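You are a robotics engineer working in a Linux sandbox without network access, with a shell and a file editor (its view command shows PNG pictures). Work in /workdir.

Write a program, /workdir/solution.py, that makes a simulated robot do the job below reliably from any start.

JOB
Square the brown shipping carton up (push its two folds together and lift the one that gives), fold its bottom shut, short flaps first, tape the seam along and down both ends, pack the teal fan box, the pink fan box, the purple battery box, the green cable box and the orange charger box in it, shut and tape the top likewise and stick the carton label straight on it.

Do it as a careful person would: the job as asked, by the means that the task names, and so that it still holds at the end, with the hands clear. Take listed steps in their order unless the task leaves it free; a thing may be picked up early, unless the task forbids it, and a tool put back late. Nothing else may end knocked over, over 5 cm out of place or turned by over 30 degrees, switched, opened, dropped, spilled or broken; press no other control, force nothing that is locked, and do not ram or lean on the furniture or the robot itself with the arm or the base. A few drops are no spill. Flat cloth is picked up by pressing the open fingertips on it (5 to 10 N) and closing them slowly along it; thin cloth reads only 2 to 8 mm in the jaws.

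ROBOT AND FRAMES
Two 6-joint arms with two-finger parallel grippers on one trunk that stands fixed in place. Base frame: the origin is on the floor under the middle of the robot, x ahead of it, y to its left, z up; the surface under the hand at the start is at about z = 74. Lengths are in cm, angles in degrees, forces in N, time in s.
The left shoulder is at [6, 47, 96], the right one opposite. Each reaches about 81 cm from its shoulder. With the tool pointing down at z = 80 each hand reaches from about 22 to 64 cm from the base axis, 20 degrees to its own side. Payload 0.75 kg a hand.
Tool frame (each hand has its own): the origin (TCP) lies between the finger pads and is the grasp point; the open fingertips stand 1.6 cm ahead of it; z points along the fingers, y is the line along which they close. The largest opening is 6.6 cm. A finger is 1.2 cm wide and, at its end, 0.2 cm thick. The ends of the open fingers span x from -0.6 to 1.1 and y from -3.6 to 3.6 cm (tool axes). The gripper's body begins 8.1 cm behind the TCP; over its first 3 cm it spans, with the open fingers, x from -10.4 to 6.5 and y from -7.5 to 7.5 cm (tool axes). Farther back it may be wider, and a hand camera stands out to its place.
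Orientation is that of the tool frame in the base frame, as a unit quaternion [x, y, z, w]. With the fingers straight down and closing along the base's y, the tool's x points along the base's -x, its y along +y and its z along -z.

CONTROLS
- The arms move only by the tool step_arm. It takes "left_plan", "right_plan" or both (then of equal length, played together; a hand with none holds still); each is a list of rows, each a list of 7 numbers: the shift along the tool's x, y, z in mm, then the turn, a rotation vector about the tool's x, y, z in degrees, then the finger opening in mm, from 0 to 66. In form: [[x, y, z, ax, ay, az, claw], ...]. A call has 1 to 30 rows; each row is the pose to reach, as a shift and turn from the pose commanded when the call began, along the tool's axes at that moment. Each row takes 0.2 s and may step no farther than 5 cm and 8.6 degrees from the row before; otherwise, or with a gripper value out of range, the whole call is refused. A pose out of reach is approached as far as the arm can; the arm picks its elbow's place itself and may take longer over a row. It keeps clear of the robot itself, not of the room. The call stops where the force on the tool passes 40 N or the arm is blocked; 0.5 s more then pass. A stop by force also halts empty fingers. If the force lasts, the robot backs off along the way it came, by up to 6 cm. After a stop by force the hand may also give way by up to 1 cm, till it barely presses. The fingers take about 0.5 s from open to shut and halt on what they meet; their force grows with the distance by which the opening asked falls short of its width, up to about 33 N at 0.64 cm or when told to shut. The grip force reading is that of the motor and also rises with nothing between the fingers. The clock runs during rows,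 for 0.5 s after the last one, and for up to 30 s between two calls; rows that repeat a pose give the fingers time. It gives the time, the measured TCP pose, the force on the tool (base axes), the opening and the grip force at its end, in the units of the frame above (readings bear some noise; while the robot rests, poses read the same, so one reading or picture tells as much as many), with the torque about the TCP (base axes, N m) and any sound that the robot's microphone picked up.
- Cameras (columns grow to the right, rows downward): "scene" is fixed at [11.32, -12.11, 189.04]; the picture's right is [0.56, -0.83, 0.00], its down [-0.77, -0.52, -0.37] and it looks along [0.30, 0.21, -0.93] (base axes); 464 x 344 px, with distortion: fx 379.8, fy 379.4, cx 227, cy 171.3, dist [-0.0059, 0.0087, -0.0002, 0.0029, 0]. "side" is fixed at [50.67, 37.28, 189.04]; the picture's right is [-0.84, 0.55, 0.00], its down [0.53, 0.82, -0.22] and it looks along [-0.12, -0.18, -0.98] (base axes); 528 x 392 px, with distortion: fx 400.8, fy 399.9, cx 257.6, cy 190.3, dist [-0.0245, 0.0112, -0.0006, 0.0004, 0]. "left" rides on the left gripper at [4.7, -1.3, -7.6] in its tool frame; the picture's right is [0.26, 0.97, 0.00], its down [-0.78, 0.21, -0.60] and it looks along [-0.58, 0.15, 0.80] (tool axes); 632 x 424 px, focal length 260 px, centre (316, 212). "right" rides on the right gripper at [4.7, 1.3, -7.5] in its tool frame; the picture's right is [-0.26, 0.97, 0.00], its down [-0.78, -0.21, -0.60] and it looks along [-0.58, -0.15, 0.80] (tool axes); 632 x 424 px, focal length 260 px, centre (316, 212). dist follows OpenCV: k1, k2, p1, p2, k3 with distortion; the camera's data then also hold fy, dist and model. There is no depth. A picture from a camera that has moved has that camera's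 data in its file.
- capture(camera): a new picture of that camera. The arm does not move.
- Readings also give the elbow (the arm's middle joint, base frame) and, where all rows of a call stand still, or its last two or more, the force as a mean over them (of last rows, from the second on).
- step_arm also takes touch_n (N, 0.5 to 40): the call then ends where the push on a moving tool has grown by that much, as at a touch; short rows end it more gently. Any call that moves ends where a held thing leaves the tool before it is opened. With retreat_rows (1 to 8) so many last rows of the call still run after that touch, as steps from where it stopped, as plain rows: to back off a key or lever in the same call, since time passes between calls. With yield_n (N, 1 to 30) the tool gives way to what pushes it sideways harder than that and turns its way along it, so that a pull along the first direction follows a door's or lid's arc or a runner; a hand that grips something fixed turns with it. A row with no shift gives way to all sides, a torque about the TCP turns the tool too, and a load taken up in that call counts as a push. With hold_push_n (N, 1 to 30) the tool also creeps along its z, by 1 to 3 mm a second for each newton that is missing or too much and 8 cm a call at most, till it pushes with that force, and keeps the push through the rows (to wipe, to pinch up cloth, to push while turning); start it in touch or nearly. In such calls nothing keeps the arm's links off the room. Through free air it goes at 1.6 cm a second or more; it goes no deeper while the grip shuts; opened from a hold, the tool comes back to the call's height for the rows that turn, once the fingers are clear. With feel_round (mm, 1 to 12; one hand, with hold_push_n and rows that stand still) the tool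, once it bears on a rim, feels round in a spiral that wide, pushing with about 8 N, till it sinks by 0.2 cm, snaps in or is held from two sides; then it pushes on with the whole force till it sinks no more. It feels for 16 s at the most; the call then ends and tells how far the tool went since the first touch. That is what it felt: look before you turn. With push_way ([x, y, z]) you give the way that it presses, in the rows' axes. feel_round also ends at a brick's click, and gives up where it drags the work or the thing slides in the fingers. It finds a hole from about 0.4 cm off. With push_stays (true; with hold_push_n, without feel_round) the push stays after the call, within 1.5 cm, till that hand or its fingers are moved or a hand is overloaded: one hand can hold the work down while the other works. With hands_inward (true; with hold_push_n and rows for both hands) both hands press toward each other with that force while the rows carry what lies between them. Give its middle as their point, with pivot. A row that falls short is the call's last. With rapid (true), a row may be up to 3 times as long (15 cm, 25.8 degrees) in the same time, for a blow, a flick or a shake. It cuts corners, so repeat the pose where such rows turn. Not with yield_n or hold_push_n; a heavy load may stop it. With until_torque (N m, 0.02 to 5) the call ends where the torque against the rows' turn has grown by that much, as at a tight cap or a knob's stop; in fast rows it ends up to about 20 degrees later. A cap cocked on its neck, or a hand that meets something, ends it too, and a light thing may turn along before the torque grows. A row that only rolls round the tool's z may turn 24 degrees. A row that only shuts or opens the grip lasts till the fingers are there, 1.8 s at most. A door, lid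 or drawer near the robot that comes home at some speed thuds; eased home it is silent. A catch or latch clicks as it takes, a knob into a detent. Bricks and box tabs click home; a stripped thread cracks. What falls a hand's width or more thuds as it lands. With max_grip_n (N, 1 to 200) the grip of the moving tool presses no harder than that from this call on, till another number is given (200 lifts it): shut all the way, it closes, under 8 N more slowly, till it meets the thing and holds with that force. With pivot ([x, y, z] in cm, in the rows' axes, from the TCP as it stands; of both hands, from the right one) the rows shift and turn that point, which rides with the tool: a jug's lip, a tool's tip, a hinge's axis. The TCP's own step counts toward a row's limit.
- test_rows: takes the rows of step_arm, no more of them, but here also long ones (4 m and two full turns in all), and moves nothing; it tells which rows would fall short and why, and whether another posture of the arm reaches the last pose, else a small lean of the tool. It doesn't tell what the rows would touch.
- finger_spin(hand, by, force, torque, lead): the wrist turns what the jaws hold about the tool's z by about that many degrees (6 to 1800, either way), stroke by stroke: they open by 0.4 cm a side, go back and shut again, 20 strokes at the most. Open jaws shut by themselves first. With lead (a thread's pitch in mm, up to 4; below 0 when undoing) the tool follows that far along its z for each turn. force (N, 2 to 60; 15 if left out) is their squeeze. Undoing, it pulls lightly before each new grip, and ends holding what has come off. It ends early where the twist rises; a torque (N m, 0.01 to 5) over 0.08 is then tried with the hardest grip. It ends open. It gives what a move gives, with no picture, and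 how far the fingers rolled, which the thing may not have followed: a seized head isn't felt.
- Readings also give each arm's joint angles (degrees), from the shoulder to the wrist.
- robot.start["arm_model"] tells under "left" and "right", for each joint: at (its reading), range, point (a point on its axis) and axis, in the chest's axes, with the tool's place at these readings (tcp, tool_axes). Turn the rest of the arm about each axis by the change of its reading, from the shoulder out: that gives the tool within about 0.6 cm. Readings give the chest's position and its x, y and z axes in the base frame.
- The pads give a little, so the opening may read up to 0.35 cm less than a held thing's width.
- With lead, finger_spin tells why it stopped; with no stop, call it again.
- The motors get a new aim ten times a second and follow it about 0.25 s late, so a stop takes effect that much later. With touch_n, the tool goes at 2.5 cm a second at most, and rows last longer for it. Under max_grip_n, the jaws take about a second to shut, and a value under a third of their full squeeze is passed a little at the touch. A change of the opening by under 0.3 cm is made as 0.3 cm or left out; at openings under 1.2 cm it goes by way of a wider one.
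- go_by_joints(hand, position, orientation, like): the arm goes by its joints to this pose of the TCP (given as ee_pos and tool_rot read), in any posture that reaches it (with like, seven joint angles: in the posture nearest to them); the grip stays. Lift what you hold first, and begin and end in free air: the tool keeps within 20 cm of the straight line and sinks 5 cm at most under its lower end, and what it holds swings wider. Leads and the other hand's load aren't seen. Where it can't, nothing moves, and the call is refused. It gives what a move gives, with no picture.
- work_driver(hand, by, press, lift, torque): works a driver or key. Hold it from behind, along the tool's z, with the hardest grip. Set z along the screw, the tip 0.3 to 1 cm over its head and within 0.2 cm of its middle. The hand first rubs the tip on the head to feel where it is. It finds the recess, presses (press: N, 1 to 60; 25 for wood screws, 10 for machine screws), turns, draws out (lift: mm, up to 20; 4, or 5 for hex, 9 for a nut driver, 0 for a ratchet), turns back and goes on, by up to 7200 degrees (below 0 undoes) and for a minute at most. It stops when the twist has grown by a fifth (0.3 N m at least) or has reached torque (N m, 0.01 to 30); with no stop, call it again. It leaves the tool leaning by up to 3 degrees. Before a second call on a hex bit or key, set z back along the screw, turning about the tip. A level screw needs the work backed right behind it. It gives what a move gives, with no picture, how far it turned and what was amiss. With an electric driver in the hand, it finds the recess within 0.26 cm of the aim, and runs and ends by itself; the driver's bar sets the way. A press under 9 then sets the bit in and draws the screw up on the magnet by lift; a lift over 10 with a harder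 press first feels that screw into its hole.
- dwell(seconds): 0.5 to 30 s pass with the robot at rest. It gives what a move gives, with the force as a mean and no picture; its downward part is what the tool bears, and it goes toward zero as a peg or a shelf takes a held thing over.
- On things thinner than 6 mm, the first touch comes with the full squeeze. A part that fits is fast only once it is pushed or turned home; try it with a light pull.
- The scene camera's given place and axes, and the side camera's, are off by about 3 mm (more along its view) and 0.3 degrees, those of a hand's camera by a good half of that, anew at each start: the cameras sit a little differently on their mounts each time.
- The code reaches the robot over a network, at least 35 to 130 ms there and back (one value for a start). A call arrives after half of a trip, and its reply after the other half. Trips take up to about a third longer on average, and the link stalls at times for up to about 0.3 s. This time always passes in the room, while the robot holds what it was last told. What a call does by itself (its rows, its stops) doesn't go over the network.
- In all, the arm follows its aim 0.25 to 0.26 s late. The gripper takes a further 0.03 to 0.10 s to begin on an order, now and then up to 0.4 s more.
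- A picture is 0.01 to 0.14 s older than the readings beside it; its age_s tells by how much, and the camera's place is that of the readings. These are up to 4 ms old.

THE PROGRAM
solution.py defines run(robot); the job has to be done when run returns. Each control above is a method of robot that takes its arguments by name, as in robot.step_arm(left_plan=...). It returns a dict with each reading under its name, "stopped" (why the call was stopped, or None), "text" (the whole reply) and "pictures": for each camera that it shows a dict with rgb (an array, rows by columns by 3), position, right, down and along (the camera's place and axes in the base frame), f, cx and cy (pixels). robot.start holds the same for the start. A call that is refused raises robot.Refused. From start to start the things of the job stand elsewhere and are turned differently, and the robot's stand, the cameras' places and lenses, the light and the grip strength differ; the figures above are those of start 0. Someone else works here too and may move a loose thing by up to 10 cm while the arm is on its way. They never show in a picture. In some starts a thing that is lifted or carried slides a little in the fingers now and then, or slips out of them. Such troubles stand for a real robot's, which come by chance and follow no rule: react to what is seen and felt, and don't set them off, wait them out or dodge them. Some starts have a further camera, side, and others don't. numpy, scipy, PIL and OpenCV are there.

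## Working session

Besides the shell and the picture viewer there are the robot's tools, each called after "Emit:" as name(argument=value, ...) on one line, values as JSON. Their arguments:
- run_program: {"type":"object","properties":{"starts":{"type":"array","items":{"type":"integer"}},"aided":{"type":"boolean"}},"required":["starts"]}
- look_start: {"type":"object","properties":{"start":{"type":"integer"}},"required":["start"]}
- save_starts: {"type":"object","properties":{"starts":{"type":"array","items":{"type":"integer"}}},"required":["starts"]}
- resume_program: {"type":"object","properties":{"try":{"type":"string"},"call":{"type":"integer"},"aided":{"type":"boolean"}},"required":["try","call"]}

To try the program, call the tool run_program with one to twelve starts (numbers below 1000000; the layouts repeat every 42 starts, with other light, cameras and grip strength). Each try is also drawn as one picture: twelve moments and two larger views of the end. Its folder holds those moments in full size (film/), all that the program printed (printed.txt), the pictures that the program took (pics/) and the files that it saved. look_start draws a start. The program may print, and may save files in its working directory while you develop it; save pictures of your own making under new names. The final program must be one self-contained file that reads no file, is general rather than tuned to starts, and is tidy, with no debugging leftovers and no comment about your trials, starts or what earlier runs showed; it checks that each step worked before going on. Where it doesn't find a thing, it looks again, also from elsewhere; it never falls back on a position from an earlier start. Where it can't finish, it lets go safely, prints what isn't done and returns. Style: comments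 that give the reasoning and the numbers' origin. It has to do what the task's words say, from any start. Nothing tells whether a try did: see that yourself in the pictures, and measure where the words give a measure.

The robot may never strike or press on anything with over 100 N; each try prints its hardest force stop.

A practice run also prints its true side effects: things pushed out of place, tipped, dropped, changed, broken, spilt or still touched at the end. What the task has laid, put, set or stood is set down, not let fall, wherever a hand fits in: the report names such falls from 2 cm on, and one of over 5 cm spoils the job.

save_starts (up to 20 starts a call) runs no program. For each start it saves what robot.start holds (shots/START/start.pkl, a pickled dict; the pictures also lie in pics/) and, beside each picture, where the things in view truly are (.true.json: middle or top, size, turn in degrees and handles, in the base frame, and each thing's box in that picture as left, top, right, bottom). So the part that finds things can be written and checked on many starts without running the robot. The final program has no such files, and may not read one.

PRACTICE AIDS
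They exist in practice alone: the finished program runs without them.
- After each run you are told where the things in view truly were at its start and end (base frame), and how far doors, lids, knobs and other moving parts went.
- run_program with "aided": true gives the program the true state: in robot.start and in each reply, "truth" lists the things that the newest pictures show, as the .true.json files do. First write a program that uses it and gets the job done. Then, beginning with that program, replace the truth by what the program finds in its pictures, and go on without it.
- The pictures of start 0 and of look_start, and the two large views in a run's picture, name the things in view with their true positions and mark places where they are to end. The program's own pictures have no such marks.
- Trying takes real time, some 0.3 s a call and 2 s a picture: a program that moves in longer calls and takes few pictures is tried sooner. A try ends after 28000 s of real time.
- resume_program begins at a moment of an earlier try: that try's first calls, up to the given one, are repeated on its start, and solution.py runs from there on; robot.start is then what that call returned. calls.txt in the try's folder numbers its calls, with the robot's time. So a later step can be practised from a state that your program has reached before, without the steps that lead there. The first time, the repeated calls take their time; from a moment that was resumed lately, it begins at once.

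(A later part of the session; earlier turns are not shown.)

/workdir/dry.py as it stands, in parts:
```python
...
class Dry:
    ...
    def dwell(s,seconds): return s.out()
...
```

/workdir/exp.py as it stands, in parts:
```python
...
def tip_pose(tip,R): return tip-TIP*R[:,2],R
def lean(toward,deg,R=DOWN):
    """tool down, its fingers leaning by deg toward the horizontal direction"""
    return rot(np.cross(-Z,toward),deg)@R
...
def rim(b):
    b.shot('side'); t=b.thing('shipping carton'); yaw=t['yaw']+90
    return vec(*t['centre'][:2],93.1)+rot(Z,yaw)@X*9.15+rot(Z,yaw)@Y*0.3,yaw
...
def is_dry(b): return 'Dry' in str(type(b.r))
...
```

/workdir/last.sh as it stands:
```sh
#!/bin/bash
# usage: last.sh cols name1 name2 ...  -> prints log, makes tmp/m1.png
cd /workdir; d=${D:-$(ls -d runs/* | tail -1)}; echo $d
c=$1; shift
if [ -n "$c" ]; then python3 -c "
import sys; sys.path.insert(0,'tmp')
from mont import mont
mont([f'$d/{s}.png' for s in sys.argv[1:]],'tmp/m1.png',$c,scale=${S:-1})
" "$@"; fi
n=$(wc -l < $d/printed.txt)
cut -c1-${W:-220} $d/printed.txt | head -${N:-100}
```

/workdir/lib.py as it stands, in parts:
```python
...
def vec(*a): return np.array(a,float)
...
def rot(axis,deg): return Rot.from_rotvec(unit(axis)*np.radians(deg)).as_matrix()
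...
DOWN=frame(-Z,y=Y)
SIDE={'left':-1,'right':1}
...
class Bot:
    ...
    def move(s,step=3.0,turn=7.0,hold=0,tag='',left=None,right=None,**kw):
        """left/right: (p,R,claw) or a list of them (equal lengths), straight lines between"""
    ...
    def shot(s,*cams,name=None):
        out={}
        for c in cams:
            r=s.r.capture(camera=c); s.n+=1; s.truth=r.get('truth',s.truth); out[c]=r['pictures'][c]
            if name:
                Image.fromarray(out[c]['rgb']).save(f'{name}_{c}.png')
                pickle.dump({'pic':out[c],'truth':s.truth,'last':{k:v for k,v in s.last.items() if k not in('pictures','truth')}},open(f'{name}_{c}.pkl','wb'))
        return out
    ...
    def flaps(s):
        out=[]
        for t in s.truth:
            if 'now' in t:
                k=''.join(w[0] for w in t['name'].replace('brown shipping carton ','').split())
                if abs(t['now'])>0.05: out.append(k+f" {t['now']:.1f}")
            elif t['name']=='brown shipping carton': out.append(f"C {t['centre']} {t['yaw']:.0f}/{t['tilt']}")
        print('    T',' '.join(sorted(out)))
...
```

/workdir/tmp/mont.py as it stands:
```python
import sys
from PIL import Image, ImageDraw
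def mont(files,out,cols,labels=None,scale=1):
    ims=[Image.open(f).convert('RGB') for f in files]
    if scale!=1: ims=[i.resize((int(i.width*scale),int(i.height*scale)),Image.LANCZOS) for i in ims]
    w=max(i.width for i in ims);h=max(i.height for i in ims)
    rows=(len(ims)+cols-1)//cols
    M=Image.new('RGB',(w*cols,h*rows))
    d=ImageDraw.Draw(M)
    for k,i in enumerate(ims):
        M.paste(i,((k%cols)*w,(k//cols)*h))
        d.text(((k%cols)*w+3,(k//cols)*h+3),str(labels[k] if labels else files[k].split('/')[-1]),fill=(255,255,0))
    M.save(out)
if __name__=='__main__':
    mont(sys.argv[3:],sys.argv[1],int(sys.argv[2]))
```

Emit:
resume_program(try="030_start13", call=88, aided=true)

```text
start 13: the program ran to its end; ended at 152 s after 21 calls; force stops 1, the hardest at 44 N; side effects: set carton front bottom is still touched; picture: runs/033_start13/film.png
truly, at the start (base frame, cm): brown shipping carton middle [31.7, 21.4, 74.2], turned -85.0 degrees; teal fan box middle [54.3, 35.9, 77.3], turned 176.0 degrees; brown shipping carton inside top [27.3, 21.0, 83.3], turned -85.0 degrees; pink fan box middle [52.5, 50.7, 77.3], turned -108.0 degrees; purple battery box middle [24.6, 47.3, 75.2], turned 79.0 degrees; green cable box middle [35.6, 38.8, 75.2], turned -166.0 degrees; orange charger box middle [32.9, 48.0, 75.7], turned -128.0 degrees; carton label middle [59.6, -34.6, 81.5], turned -96.0 degrees; brown shipping carton back wall middle [33.1, 3.4, 75.2], turned to 178.0 degrees (shut 90.0, open 0.0); brown shipping carton back bottom flap middle [23.5, 2.7, 75.2], turned to 0.0 degrees (shut 90.0, open 0.0); brown shipping carton right wall middle [33.4, -0.1, 74.5], turned to 2.0 degrees (shut 90.0, open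 0.0); brown shipping carton right bottom flap middle [24.2, -0.8, 74.5], turned to -0.0 degrees (shut 90.0, open 0.0); brown shipping carton back top flap middle [42.7, 4.2, 75.2], turned to 0.0 degrees (shut 90.0, open 0.0); brown shipping carton right top flap middle [42.6, 0.7, 74.5], turned to -0.0 degrees (shut 90.0, open 0.0); brown shipping carton front bottom flap middle [22.1, 20.6, 74.2], turned to 0.0 degrees (shut 90.0, open 0.0); brown shipping carton left wall middle [31.4, 24.9, 74.9], turned to 2.0 degrees (shut 90.0, open 0.0)
truly, at the end (base frame, cm): brown shipping carton middle [17.8, -2.6, 87.7], turned -90.0 degrees; teal fan box middle [54.7, 35.8, 77.3], turned 177.0 degrees; brown shipping carton inside top [26.9, -2.5, 92.4], turned -90.0 degrees; pink fan box middle [52.5, 50.7, 77.3], turned -108.0 degrees; purple battery box middle [24.6, 47.3, 75.2], turned 79.0 degrees; green cable box middle [35.6, 38.8, 75.2], turned -166.0 degrees; orange charger box middle [32.9, 48.0, 75.7], turned -128.0 degrees; carton label middle [59.6, -34.6, 81.5], turned -96.0 degrees; brown shipping carton left bottom flap middle [26.8, 5.6, 93.2], turned to 82.8 degrees (shut 90.0, open 0.0); brown shipping carton front bottom flap middle [19.0, -2.6, 97.2], turned to 17.9 degrees (shut 90.0, open 0.0); brown shipping carton back bottom flap middle [34.7, -2.5, 97.6], turned to 16.1 degrees (shut 90.0, open 0.0); brown shipping carton left wall middle [26.9, 10.1, 87.9], turned to 89.8 degrees (shut 90.0, open 0.0); brown shipping carton right bottom flap middle [26.9, -10.7, 93.2], turned to 82.1 degrees (shut 90.0, open 0.0); brown shipping carton back wall middle [36.2, -2.5, 88.1], turned to 90.2 degrees (shut 90.0, open 0.0); brown shipping carton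 right wall middle [27.1, -15.2, 87.9], turned to 89.8 degrees (shut 90.0, open 0.0); brown shipping carton left top flap middle [27.1, 10.1, 78.7], turned to 0.0 degrees (shut 90.0, open 0.0)
truly, parts that move: brown shipping carton back wall turns from 90 (shut) to 0 (open) degrees: 178 at the start, 88.5 to 178 on the way, 90.2 at the end; brown shipping carton back bottom flap turns from 90 (shut) to 0 (open) degrees: 0 at the start, -0.3 to 34.7 on the way, 16.1 at the end; brown shipping carton right wall turns from 90 (shut) to 0 (open) degrees: 2 at the start, 2 to 91.5 on the way, 89.8 at the end; brown shipping carton right bottom flap turns from 90 (shut) to 0 (open) degrees: -0 at the start, -0 to 107.8 on the way, 82.1 at the end; brown shipping carton back top flap turns from 90 (shut) to 0 (open) degrees: 0 at the start, -1.6 to 0.8 on the way, 0.8 at the end; brown shipping carton right top flap turns from 90 (shut) to 0 (open) degrees: -0 at the start, -0 to -0 on the way, -0 at the end; brown shipping carton front bottom flap turns from 90 (shut) to 0 (open) degrees: 0 at the start, -4.1 to 45.6 on the way, 17.9 at the end; brown shipping carton left wall turns from 90 (shut) to 0 (open) degrees: 2 at the start, 2 to 91.5 on the way, 89.8 at the end
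    T C [21.7, -1.8, 88.1] -90/90 bbf -0.3 bw 91.3 fbf 0.1 lbf 51.0 lw 88.7 rbf 54.0 rw 88.7
#2  L p[32.7 7.3 100.6] e[-0.1 0.1 1.2] r[-1 -1 0] F[2 -0 3] op 0.0/23 R p[21.4 -10.8 98.7] e[-0.3 -0.5 0.4] r[0 -1 0] F[-1 -4 -0] op 6.0/0
#3  L p[33.0 6.8 93.3] e[0.2 -0.5 2.0] r[-2 -2 0] F[0 -1 6] op 0.0/23 R p[22.2 -9.7 93.5] e[0.4 0.5 1.8] r[2 -2 0] F[-0 -6 12] op 6.0/0
    T C [21.9, -1.8, 88.1] -90/90 bbf -0.3 bw 91.4 fbf 1.2 lbf 105.7 lw 88.6 rbf 99.4 rw 88.6
#5  R p[22.1 -9.7 93.4] e[0.4 0.5 1.7] r[3 -2 0] F[-1 -2 13] op 0.3/33
    T C [22.6, -1.8, 88.1] -90/90 bbf -0.3 bw 91.9 fbf -4.1 lbf 106.7 lw 88.1 rbf 94.5 rw 88.1
#7  R p[24.2 -10.5 94.8] e[1.5 -0.3 1.6] r[5 -8 1] F[-1 -6 17] op 0.3/34
    T C [22.7, -2.7, 89.6] -86/95 bbf -0.3 bw 92.0 fbf 42.2 lbf 116.1 lw 88.0 rbf 89.0 rw 88.0
#9  L p[28.5 5.8 100.6] e[2.0 1.1 2.4] r[-3 -3 3] F[1 13 15] op 0.0/23
    T C [22.1, -3.2, 89.0] -83/93 bbf -0.3 fbf 45.6 ftf -0.1 lbf 88.8 lw 87.8 rbf 88.8 rw 87.8
#11  R p[21.4 -10.2 96.2] e[0.3 -0.0 0.1] r[1 -1 -0] F[5 4 -3] op 6.0/1
    T C [21.4, -2.8, 88.1] -85/90 bbf -0.3 bw 89.4 fbf 19.8 ftf 2.1 lbf 81.5 lw 90.6 rbf 84.8 rw 90.6
#13  R p[28.5 -19.6 101.2] e[-0.2 -0.2 -0.1] r[1 0 -0] F[0 0 -2] op 6.0/0
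    T C [21.3, -2.9, 88.1] -85/90 bbf -0.3 bw 89.5 fbf 19.7 lbf 81.5 lw 90.5 rbf 84.7 rw 90.5
#15  L p[28.6 4.2 95.9] e[0.7 -0.5 4.1] r[-5 -0 3] F[-2 10 27] op 0.0/23
    T C [21.7, -3.1, 88.1] -85/90 bbf -0.3 bw 89.4 fbf 22.2 lbf 81.8 lw 90.6 rbf 85.1 rw 90.6
#17  R p[42.5 -9.2 101.5] e[-0.1 -0.5 0.7] r[1 -1 1] F[-4 -2 -1] op 0.0/22
#18  R p[34.6 -8.9 99.5] e[1.5 -0.2 7.0] r[6 -1 -4] F[1 -0 2] op 0.0/0 STOP
    {'stopped in row 24 (right hand)': 'the force on the tool passed its limit at 44 N (the readings are from after the stop); the'}
    T C [18.8, -3.1, 87.9] -89/89 bbf 34.7 bw 89.6 fbf 40.2 lbf 93.1 lw 90.4 rbf 87.2 rw 90.4
#20  L p[22.6 4.7 99.8] e[0.2 -0.1 -0.6] r[1 -0 -1] F[4 -4 -0] op 0.0/23 R p[38.8 -8.7 101.3] e[-0.3 0.1 -0.0] r[-0 -0 1] F[-4 -2 -0] op 0.0/0
    T C [17.8, -2.6, 87.7] -90/89 bbf 16.1 bw 90.2 fbf 17.9 lbf 82.8 lw 89.8 rbf 82.1 rw 89.8
```

```bash
cd /workdir; cat >> exp.py <<'EOF'
def fork(h,c,yaw,side,d,up,psi,claw=66,deep=4.0,el=45):
    """open hand, inner fingertip d inside the long flap's hinge line and up above the rim; psi lifts the outer finger"""
    s=SIDE[h]; C=rot(Z,yaw)
    R=C@lean(Y*s,90-el,rot(Z,90*s)@DOWN)
    out=C@X*side; k=np.sign(R[:,1]@out)
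    for sg in (1,-1):
        Q=R@rot(Z,sg*psi)
        if k*Q[2,1]>=-1e-9: break
    tip=c+C@vec(side*(9.0-d),-s*(12.5-deep),up)
    return tip+k*Q[:,1]*claw/20-1.7*Q[:,2],Q,claw
EOF
cat > solution.py <<'EOF'
import sys
sys.path.insert(0,'/workdir')
from exp import *
def run(robot):
    b=Bot(robot)
    c,yaw=rim(b) if not is_dry(b) else (vec(32,0,93.1),0); b.flaps()
    peek=lambda n:(b.shot('side',name=n),b.flaps())
    side={'left':1,'right':-1}
    K=lambda h,*a,**k:fork(h,c,yaw,side[h],*a,**k)
    b.quiet=True
    b.move(**{h:[K(h,9,9,0,deep=-3,claw=0),K(h,3.2,8,0,deep=-3),K(h,3.2,5,0,deep=5)] for h in SIDE})
    b.quiet=False
    b.move(**{h:K(h,3.2,-3,0,deep=5) for h in SIDE},step=1.2); peek('a')
    b.move(left=K('left',0,-3,0,deep=5,claw=0),hold=3); peek('b')
    b.move(right=K('right',4,-2.6,55,deep=4.5),turn=5); peek('c')
    for d in (6,8,10.5):
        b.move(right=K('right',d,-2.6,55,deep=4.5),step=0.8); peek(f'd{d}')
    b.move(right=K('right',12.8,-2,0,deep=5),step=1,turn=5); peek('e')
EOF
python3 dry.py 030 4
```

```text
dry ok 15 calls 15 s; last call of runs/030_start13 111 142.7 s capture
```

Emit:
resume_program(try="030_start13", call=88, aided=true)

```text
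start 13: the program ran to its end; ended at 139 s after 16 calls; force stops 0; side effects: set carton back is still touched; set carton back bottom is still touched; set carton front bottom is still touched; set carton left bottom is still touched; picture: runs/034_start13/film.png
truly, at the start (base frame, cm): brown shipping carton middle [31.7, 21.4, 74.2], turned -85.0 degrees; teal fan box middle [54.3, 35.9, 77.3], turned 176.0 degrees; brown shipping carton inside top [27.3, 21.0, 83.3], turned -85.0 degrees; pink fan box middle [52.5, 50.7, 77.3], turned -108.0 degrees; purple battery box middle [24.6, 47.3, 75.2], turned 79.0 degrees; green cable box middle [35.6, 38.8, 75.2], turned -166.0 degrees; orange charger box middle [32.9, 48.0, 75.7], turned -128.0 degrees; carton label middle [59.6, -34.6, 81.5], turned -96.0 degrees; brown shipping carton back wall middle [33.1, 3.4, 75.2], turned to 178.0 degrees (shut 90.0, open 0.0); brown shipping carton back bottom flap middle [23.5, 2.7, 75.2], turned to 0.0 degrees (shut 90.0, open 0.0); brown shipping carton right wall middle [33.4, -0.1, 74.5], turned to 2.0 degrees (shut 90.0, open 0.0); brown shipping carton right bottom flap middle [24.2, -0.8, 74.5], turned to -0.0 degrees (shut 90.0, open 0.0); brown shipping carton back top flap middle [42.7, 4.2, 75.2], turned to 0.0 degrees (shut 90.0, open 0.0); brown shipping carton right top flap middle [42.6, 0.7, 74.5], turned to -0.0 degrees (shut 90.0, open 0.0); brown shipping carton front bottom flap middle [22.1, 20.6, 74.2], turned to 0.0 degrees (shut 90.0, open 0.0); brown shipping carton left wall middle [31.4, 24.9, 74.9], turned to 2.0 degrees (shut 90.0, open 0.0)
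truly, at the end (base frame, cm): brown shipping carton middle [25.7, -1.3, 88.1], turned -83.0 degrees; teal fan box middle [54.7, 35.8, 77.3], turned 177.0 degrees; brown shipping carton inside top [34.9, -0.3, 92.5], turned -83.0 degrees; pink fan box middle [52.5, 50.7, 77.3], turned -108.0 degrees; purple battery box middle [24.6, 47.3, 75.2], turned 79.0 degrees; green cable box middle [35.6, 38.8, 75.2], turned -166.0 degrees; orange charger box middle [32.9, 48.0, 75.7], turned -128.0 degrees; carton label middle [59.6, -34.6, 81.5], turned -96.0 degrees; brown shipping carton right bottom flap middle [36.0, -8.7, 91.7], turned to 102.6 degrees (shut 90.0, open 0.0); brown shipping carton front bottom flap middle [27.4, -1.1, 97.5], turned to 20.4 degrees (shut 90.0, open 0.0); brown shipping carton left bottom flap middle [33.8, 7.6, 91.7], turned to 102.4 degrees (shut 90.0, open 0.0); brown shipping carton back bottom flap middle [44.2, 0.1, 97.5], turned to -0.3 degrees (shut 90.0, open 0.0); brown shipping carton right wall middle [36.3, -13.2, 88.0], turned to 87.8 degrees (shut 90.0, open 0.0); brown shipping carton back wall middle [44.0, 0.1, 87.9], turned to 92.2 degrees (shut 90.0, open 0.0); brown shipping carton left wall middle [33.4, 12.0, 88.0], turned to 87.8 degrees (shut 90.0, open 0.0); brown shipping carton back top flap middle [42.9, 0.0, 78.4], turned to 13.4 degrees (shut 90.0, open 0.0)
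truly, parts that move: brown shipping carton back wall turns from 90 (shut) to 0 (open) degrees: 178 at the start, 88.5 to 178 on the way, 92.2 at the end; brown shipping carton back bottom flap turns from 90 (shut) to 0 (open) degrees: 0 at the start, -0.3 to 0 on the way, -0.3 at the end; brown shipping carton right wall turns from 90 (shut) to 0 (open) degrees: 2 at the start, 2 to 91.5 on the way, 87.8 at the end; brown shipping carton right bottom flap turns from 90 (shut) to 0 (open) degrees: -0 at the start, -0 to 108.4 on the way, 102.6 at the end; brown shipping carton back top flap turns from 90 (shut) to 0 (open) degrees: 0 at the start, 0 to 13.4 on the way, 13.4 at the end; brown shipping carton right top flap turns from 90 (shut) to 0 (open) degrees: -0 at the start, -0 to -0 on the way, -0 at the end; brown shipping carton front bottom flap turns from 90 (shut) to 0 (open) degrees: 0 at the start, 0 to 25.6 on the way, 20.4 at the end; brown shipping carton left wall turns from 90 (shut) to 0 (open) degrees: 2 at the start, 2 to 91.5 on the way, 87.8 at the end
    T C [21.7, -1.8, 88.1] -90/90 bbf -0.3 bw 91.3 fbf 0.1 lbf 51.0 lw 88.7 rbf 54.0 rw 88.7
#3  L p[40.1 6.7 93.3] e[0.2 -0.5 2.0] r[-2 -1 0] F[0 -1 5] op 6.6/0 R p[22.3 -9.6 93.5] e[0.6 0.6 2.2] r[3 -2 -0] F[-1 -6 16] op 6.6/0
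    T C [21.8, -1.8, 88.1] -90/90 bbf -0.3 bw 91.3 fbf 1.9 ftf 0.7 lbf 103.0 lw 88.7 rbf 98.7 rw 88.7
#5  L p[40.0 6.7 93.2] e[0.2 -0.5 1.9] r[-2 -2 -1] F[1 -1 7] op 0.3/33
    T C [22.2, -1.8, 88.1] -90/90 bbf -0.3 bw 91.4 fbf 0.1 ftf -1.7 lbf 103.0 lw 88.6 rbf 99.1 rw 88.6
#7  R p[24.2 -8.9 94.8] e[0.2 -0.1 1.2] r[2 -4 2] F[-4 -5 5] op 6.5/0
    T C [22.2, -1.3, 88.2] -91/90 bbf -0.3 bw 92.2 fbf 25.0 lbf 102.6 lw 87.8 rbf 108.4 rw 87.8
#9  R p[25.8 -8.8 94.8] e[-0.1 0.0 1.2] r[2 -2 1] F[-7 -8 8] op 6.5/0
    T C [23.3, -1.3, 88.1] -88/90 bbf -0.3 btf 6.3 bw 92.2 fbf 25.3 lbf 102.6 lw 87.8 rbf 108.2 rw 87.7
#11  R p[27.1 -8.5 94.8] e[-0.8 0.3 1.2] r[1 -2 2] F[-10 -11 9] op 6.5/0
    T C [24.3, -1.2, 88.1] -86/90 bbf -0.3 btf 9.6 bw 92.3 fbf 25.5 lbf 102.6 lw 87.8 rbf 108.2 rw 87.7
#13  R p[28.7 -8.2 94.7] e[-1.8 0.6 1.1] r[1 -2 4] F[-12 -12 8] op 6.5/0
    T C [25.5, -1.1, 88.1] -84/91 bbf -0.3 btf 13.4 bw 92.3 fbf 25.6 lbf 102.5 lw 87.8 rbf 108.2 rw 87.7
#15  R p[29.6 -8.4 94.7] e[-1.8 1.8 2.4] r[3 1 1] F[-9 0 16] op 6.6/1
    T C [25.7, -1.3, 88.1] -83/91 bbf -0.3 btf 13.4 bw 92.2 fbf 20.4 lbf 102.4 lw 87.8 rbf 102.6 rw 87.8
```

```bash
cd /workdir; cat > solution.py <<'EOF'
import sys
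sys.path.insert(0,'/workdir')
from exp import *
def run(robot):
    b=Bot(robot); b.quiet=True
    c,yaw=rim(b) if not is_dry(b) else (vec(32,0,93.1),0); b.flaps()
    peek=lambda n:(b.shot('side',name=n),b.flaps())
    C=rot(Z,yaw); n={h:C@Y*SIDE[h] for h in SIDE}; H={h:c-n[h]*12.5-Z*0.4 for h in SIDE}
    P=lambda h,up:tip_pose(H[h]+n[h]*5+Z*up,lean(n[h],25,C@rot(Z,90*SIDE[h])@DOWN))
    b.move(**{h:P(h,-4) for h in SIDE}); peek('a')
    for k in range(5): b.move(right=[P('right',4),P('right',-4)],hold=2)
    b.dwell(20); peek('b')
    b.move(**{h:P(h,5) for h in SIDE}); peek('c')
    b.move(left=(b.cmd['left'][0]+vec(0,10,8),None))
    R=C@DOWN; b.quiet=False
    G=lambda d,up,claw:(H['right']+n['right']*d+Z*(up+1.7)-C@X*1.5,R,claw)
    b.move(right=[G(2.2,14,66),G(2.2,4,66)])
    b.move(right=G(2.2,-6,66),step=1); peek('d')
    b.move(right=[G(2.2-k*0.5,-6.5,66-k*13) for k in range(1,6)],hold=3); peek('e')
    b.move(right=[G(2.2,-6,66),G(2.2,4,66)],step=0.8); peek('f')
EOF
python3 dry.py 030 4
```

```text
dry ok 19 calls 27 s; last call of runs/030_start13 111 142.7 s capture
```

Emit:
resume_program(try="030_start13", call=88, aided=true)

```text
start 13: the program ran to its end; ended at 172 s after 20 calls; force stops 0; side effects: none; picture: runs/035_start13/film.png
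truly, at the start (base frame, cm): brown shipping carton middle [31.7, 21.4, 74.2], turned -85.0 degrees; teal fan box middle [54.3, 35.9, 77.3], turned 176.0 degrees; brown shipping carton inside top [27.3, 21.0, 83.3], turned -85.0 degrees; pink fan box middle [52.5, 50.7, 77.3], turned -108.0 degrees; purple battery box middle [24.6, 47.3, 75.2], turned 79.0 degrees; green cable box middle [35.6, 38.8, 75.2], turned -166.0 degrees; orange charger box middle [32.9, 48.0, 75.7], turned -128.0 degrees; carton label middle [59.6, -34.6, 81.5], turned -96.0 degrees; brown shipping carton back wall middle [33.1, 3.4, 75.2], turned to 178.0 degrees (shut 90.0, open 0.0); brown shipping carton back bottom flap middle [23.5, 2.7, 75.2], turned to 0.0 degrees (shut 90.0, open 0.0); brown shipping carton right wall middle [33.4, -0.1, 74.5], turned to 2.0 degrees (shut 90.0, open 0.0); brown shipping carton right bottom flap middle [24.2, -0.8, 74.5], turned to -0.0 degrees (shut 90.0, open 0.0); brown shipping carton back top flap middle [42.7, 4.2, 75.2], turned to 0.0 degrees (shut 90.0, open 0.0); brown shipping carton right top flap middle [42.6, 0.7, 74.5], turned to -0.0 degrees (shut 90.0, open 0.0); brown shipping carton front bottom flap middle [22.1, 20.6, 74.2], turned to 0.0 degrees (shut 90.0, open 0.0); brown shipping carton left wall middle [31.4, 24.9, 74.9], turned to 2.0 degrees (shut 90.0, open 0.0)
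truly, at the end (base frame, cm): brown shipping carton middle [22.7, -2.9, 88.1], turned -89.0 degrees; teal fan box middle [54.7, 35.8, 77.3], turned 177.0 degrees; brown shipping carton inside top [31.9, -2.7, 92.6], turned -89.0 degrees; pink fan box middle [52.5, 50.7, 77.3], turned -108.0 degrees; purple battery box middle [24.6, 47.3, 75.2], turned 79.0 degrees; green cable box middle [35.6, 38.8, 75.2], turned -166.0 degrees; orange charger box middle [32.9, 48.0, 75.7], turned -128.0 degrees; carton label middle [59.6, -34.6, 81.5], turned -96.0 degrees; brown shipping carton right bottom flap middle [32.2, -11.5, 91.0], turned to 112.9 degrees (shut 90.0, open 0.0); brown shipping carton right wall middle [32.2, -15.7, 88.1], turned to 87.7 degrees (shut 90.0, open 0.0); brown shipping carton front bottom flap middle [22.6, -2.9, 97.8], turned to -0.9 degrees (shut 90.0, open 0.0); brown shipping carton back bottom flap middle [41.2, -3.2, 97.8], turned to -1.5 degrees (shut 90.0, open 0.0); brown shipping carton left bottom flap middle [31.6, 5.5, 94.7], turned to 65.2 degrees (shut 90.0, open 0.0); brown shipping carton back wall middle [41.1, -3.2, 88.1], turned to 92.3 degrees (shut 90.0, open 0.0); brown shipping carton right top flap middle [32.2, -15.7, 78.9], turned to -0.0 degrees (shut 90.0, open 0.0); brown shipping carton left wall middle [31.6, 9.7, 88.1], turned to 87.7 degrees (shut 90.0, open 0.0)
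truly, parts that move: brown shipping carton back wall turns from 90 (shut) to 0 (open) degrees: 178 at the start, 88.5 to 178 on the way, 92.3 at the end; brown shipping carton back bottom flap turns from 90 (shut) to 0 (open) degrees: 0 at the start, -3.5 to 0 on the way, -1.5 at the end; brown shipping carton right wall turns from 90 (shut) to 0 (open) degrees: 2 at the start, 2 to 91.5 on the way, 87.7 at the end; brown shipping carton right bottom flap turns from 90 (shut) to 0 (open) degrees: -0 at the start, -0 to 172 on the way, 112.9 at the end; brown shipping carton back top flap turns from 90 (shut) to 0 (open) degrees: 0 at the start, 0 to 0 on the way, 0 at the end; brown shipping carton right top flap turns from 90 (shut) to 0 (open) degrees: -0 at the start, -0 to -0 on the way, -0 at the end; brown shipping carton front bottom flap turns from 90 (shut) to 0 (open) degrees: 0 at the start, -0.9 to 0.1 on the way, -0.9 at the end; brown shipping carton left wall turns from 90 (shut) to 0 (open) degrees: 2 at the start, 2 to 91.5 on the way, 87.7 at the end
    T C [21.7, -1.8, 88.1] -90/90 bbf -0.3 bw 91.3 fbf 0.1 lbf 51.0 lw 88.7 rbf 54.0 rw 88.7
    T C [21.6, -1.8, 88.1] -90/90 bbf -0.3 bw 91.5 fbf 0.1 lbf 123.1 lw 88.5 rbf 126.1 rw 88.5
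    T C [22.5, 1.0, 88.1] -92/90 bbf -0.9 bw 92.3 fbf -0.7 lbf 114.3 lw 87.7 rbf 139.5 rw 87.7
    T C [22.4, 0.8, 88.1] -92/90 bbf -0.9 bw 92.1 fbf -0.7 lbf 65.8 lw 87.9 rbf 84.2 rw 87.9
#14  R p[29.4 -12.0 99.5] e[0.0 -0.2 1.1] r[1 -1 -0] F[0 -0 3] op 6.6/0
#15  R p[29.6 -11.4 89.8] e[0.3 0.4 1.4] r[2 -1 0] F[0 1 5] op 6.6/0
    T C [22.9, -0.1, 88.1] -91/90 bbf -3.4 bw 90.7 fbf -0.7 ftf -0.4 lbf 65.5 rbf 136.7 rw 89.3
#17  R p[29.3 -13.9 88.3] e[-0.0 0.4 0.4] r[1 -1 0] F[3 6 2] op 1.1/33
    T C [22.8, -1.8, 88.3] -90/90 bbf -1.5 bw 92.7 fbf -0.9 ftf -0.1 lbf 65.3 rbf 172.0 rw 87.3
#19  R p[29.4 -12.0 98.0] e[0.1 -0.2 -0.4] r[-0 -0 -0] F[1 -0 -3] op 6.6/0
    T C [22.7, -2.9, 88.1] -89/90 bbf -1.5 bw 92.3 fbf -0.9 lbf 65.2 lw 87.7 rbf 112.9 rw 87.7
```

```bash
cd /workdir; D=runs/011_start0 N=0 ./last.sh 3 hand0_left hand1_left hand2_left
```

```text
runs/011_start0
```

View /workdir/tmp/m1.png

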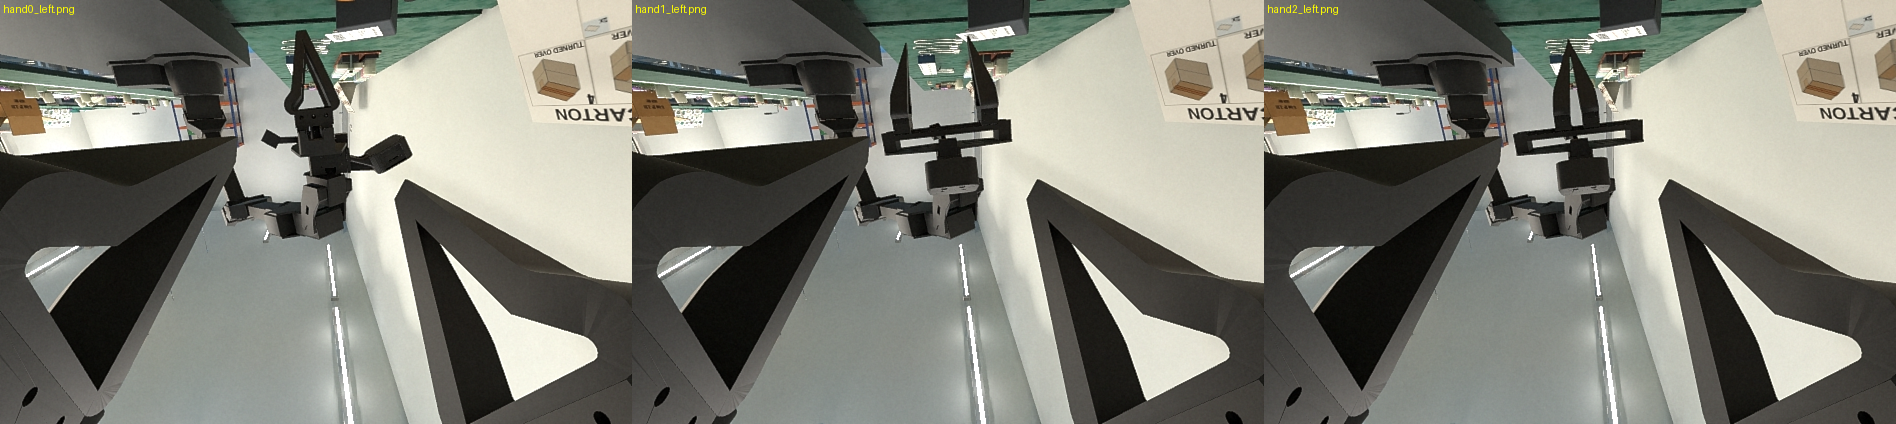

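```bash
cd /workdir; python3 - <<'EOF'
from PIL import Image,ImageDraw
import numpy as np
ims=[]
for k in range(3):
    im=Image.open(f'runs/011_start0/hand{k}_left.png').crop((235,15,425,235)).resize((190*3+60,220*3+70),Image.LANCZOS).rotate(0)
    a=(np.clip((np.asarray(im)/255.)**0.55,0,1)*255).astype('uint8'); ims.append(a)
Image.fromarray(np.hstack(ims)).save('tmp/m1.png')
EOF
```

```text
(no output)
```

View /workdir/tmp/m1.png

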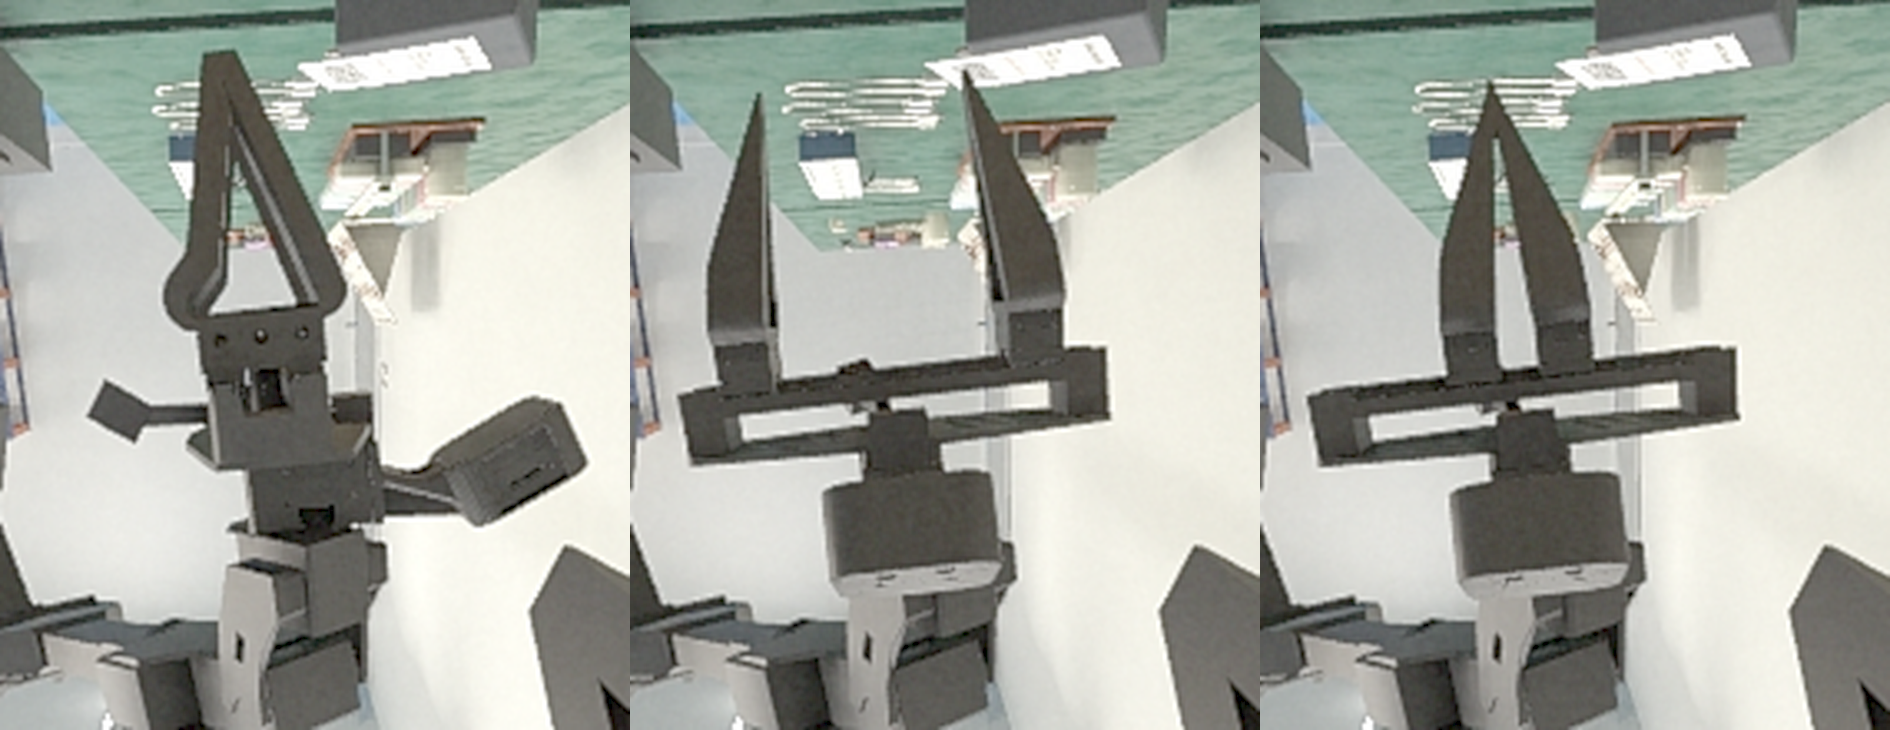

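```bash
cd /workdir; cat > hand.py <<'EOF'
from lib import *
def box(x,y,z,n=4): return np.array([[a,b,c] for a in np.linspace(*x,n) for b in np.linspace(*y,n) for c in np.linspace(*z,n)])
def parts(h,op=0):
    f=[]
    for s in (1,-1):
        for z,x0,x1,t in ((1.8,-0.5,0.9,0.2),(0,-0.9,1.3,0.8),(-2,-1.5,1.8,1.6),(-4,-2.1,2.3,2.4),(-6,-2.5,2.9,2.5),(-8,-1.8,1.8,2.5)):
            f+=[[x,s*(op/2+y),z] for x in (x0,x1) for y in (0,t)]
    cy=1.3*SIDE[h]
    return {'finger':np.array(f),'rail':box((-1.8,1.8),(-7.5,7.5),(-10.6,-8.1),6),'cam':box((4.2,6.5),(cy-1,cy+1),(-9.6,-7.4)),
      'big':box((-10.4,-5.5),(-2.6,2.6),(-13.5,-9.5)),'motor':box((-2.3,2.3),(-2.5,2.5),(-20,-10.6))}
EOF
python3 - <<'EOF'
from hand import *
P=parts('left'); res=[]
for yaw in range(-40,41,10):
  for psi in range(0,360,10):
    for el in np.arange(20,45,1.0):
        R=rot(Z,yaw)@lean(-Y,90-el,rot(Z,-90)@DOWN)@rot(Z,psi)
        W={k:(v-vec(0,0,1.8))@R.T for k,v in P.items()}
        r=W['rail'][np.argmin(W['rail'][:,2])]
        if abs(r[2])>0.13: continue
        low=min(W[k][:,2].min() for k in('cam','big','motor'))
        for xh in np.arange(-3,7,0.5):
            o=vec(xh,-r[1]/2,-1.0)
            if r[0]+xh>7.3 or r[1]<11: continue
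            A=np.vstack(list(W.values()))+o; A=A[np.abs(A[:,1])<13]
            d=A[:,[0,2]]-vec(-9,0); rr=np.hypot(*d.T); m=rr<9.8
            beta=np.degrees(np.arctan2(d[m,0],d[m,1])-np.arcsin(np.minimum(1,1/rr[m]))).min() if m.any() else 99
            d=A[:,[0,2]]-vec(9,0); m=np.hypot(*d.T)<9.3
            far=np.degrees(np.arctan2(d[m,0],d[m,1])).max()
            if low>2 and far<3: res.append((round(beta),yaw,psi,el,xh,round(far),round(low,1),r.round(1)))
res.sort(key=lambda t:-t[0])
for t in res[:14]: print(t)
EOF
```

```text
Traceback (most recent call last):
  File "<stdin>", line 6, in <module>
NameError: name 'lean' is not defined. Did you mean: 'len'?
```

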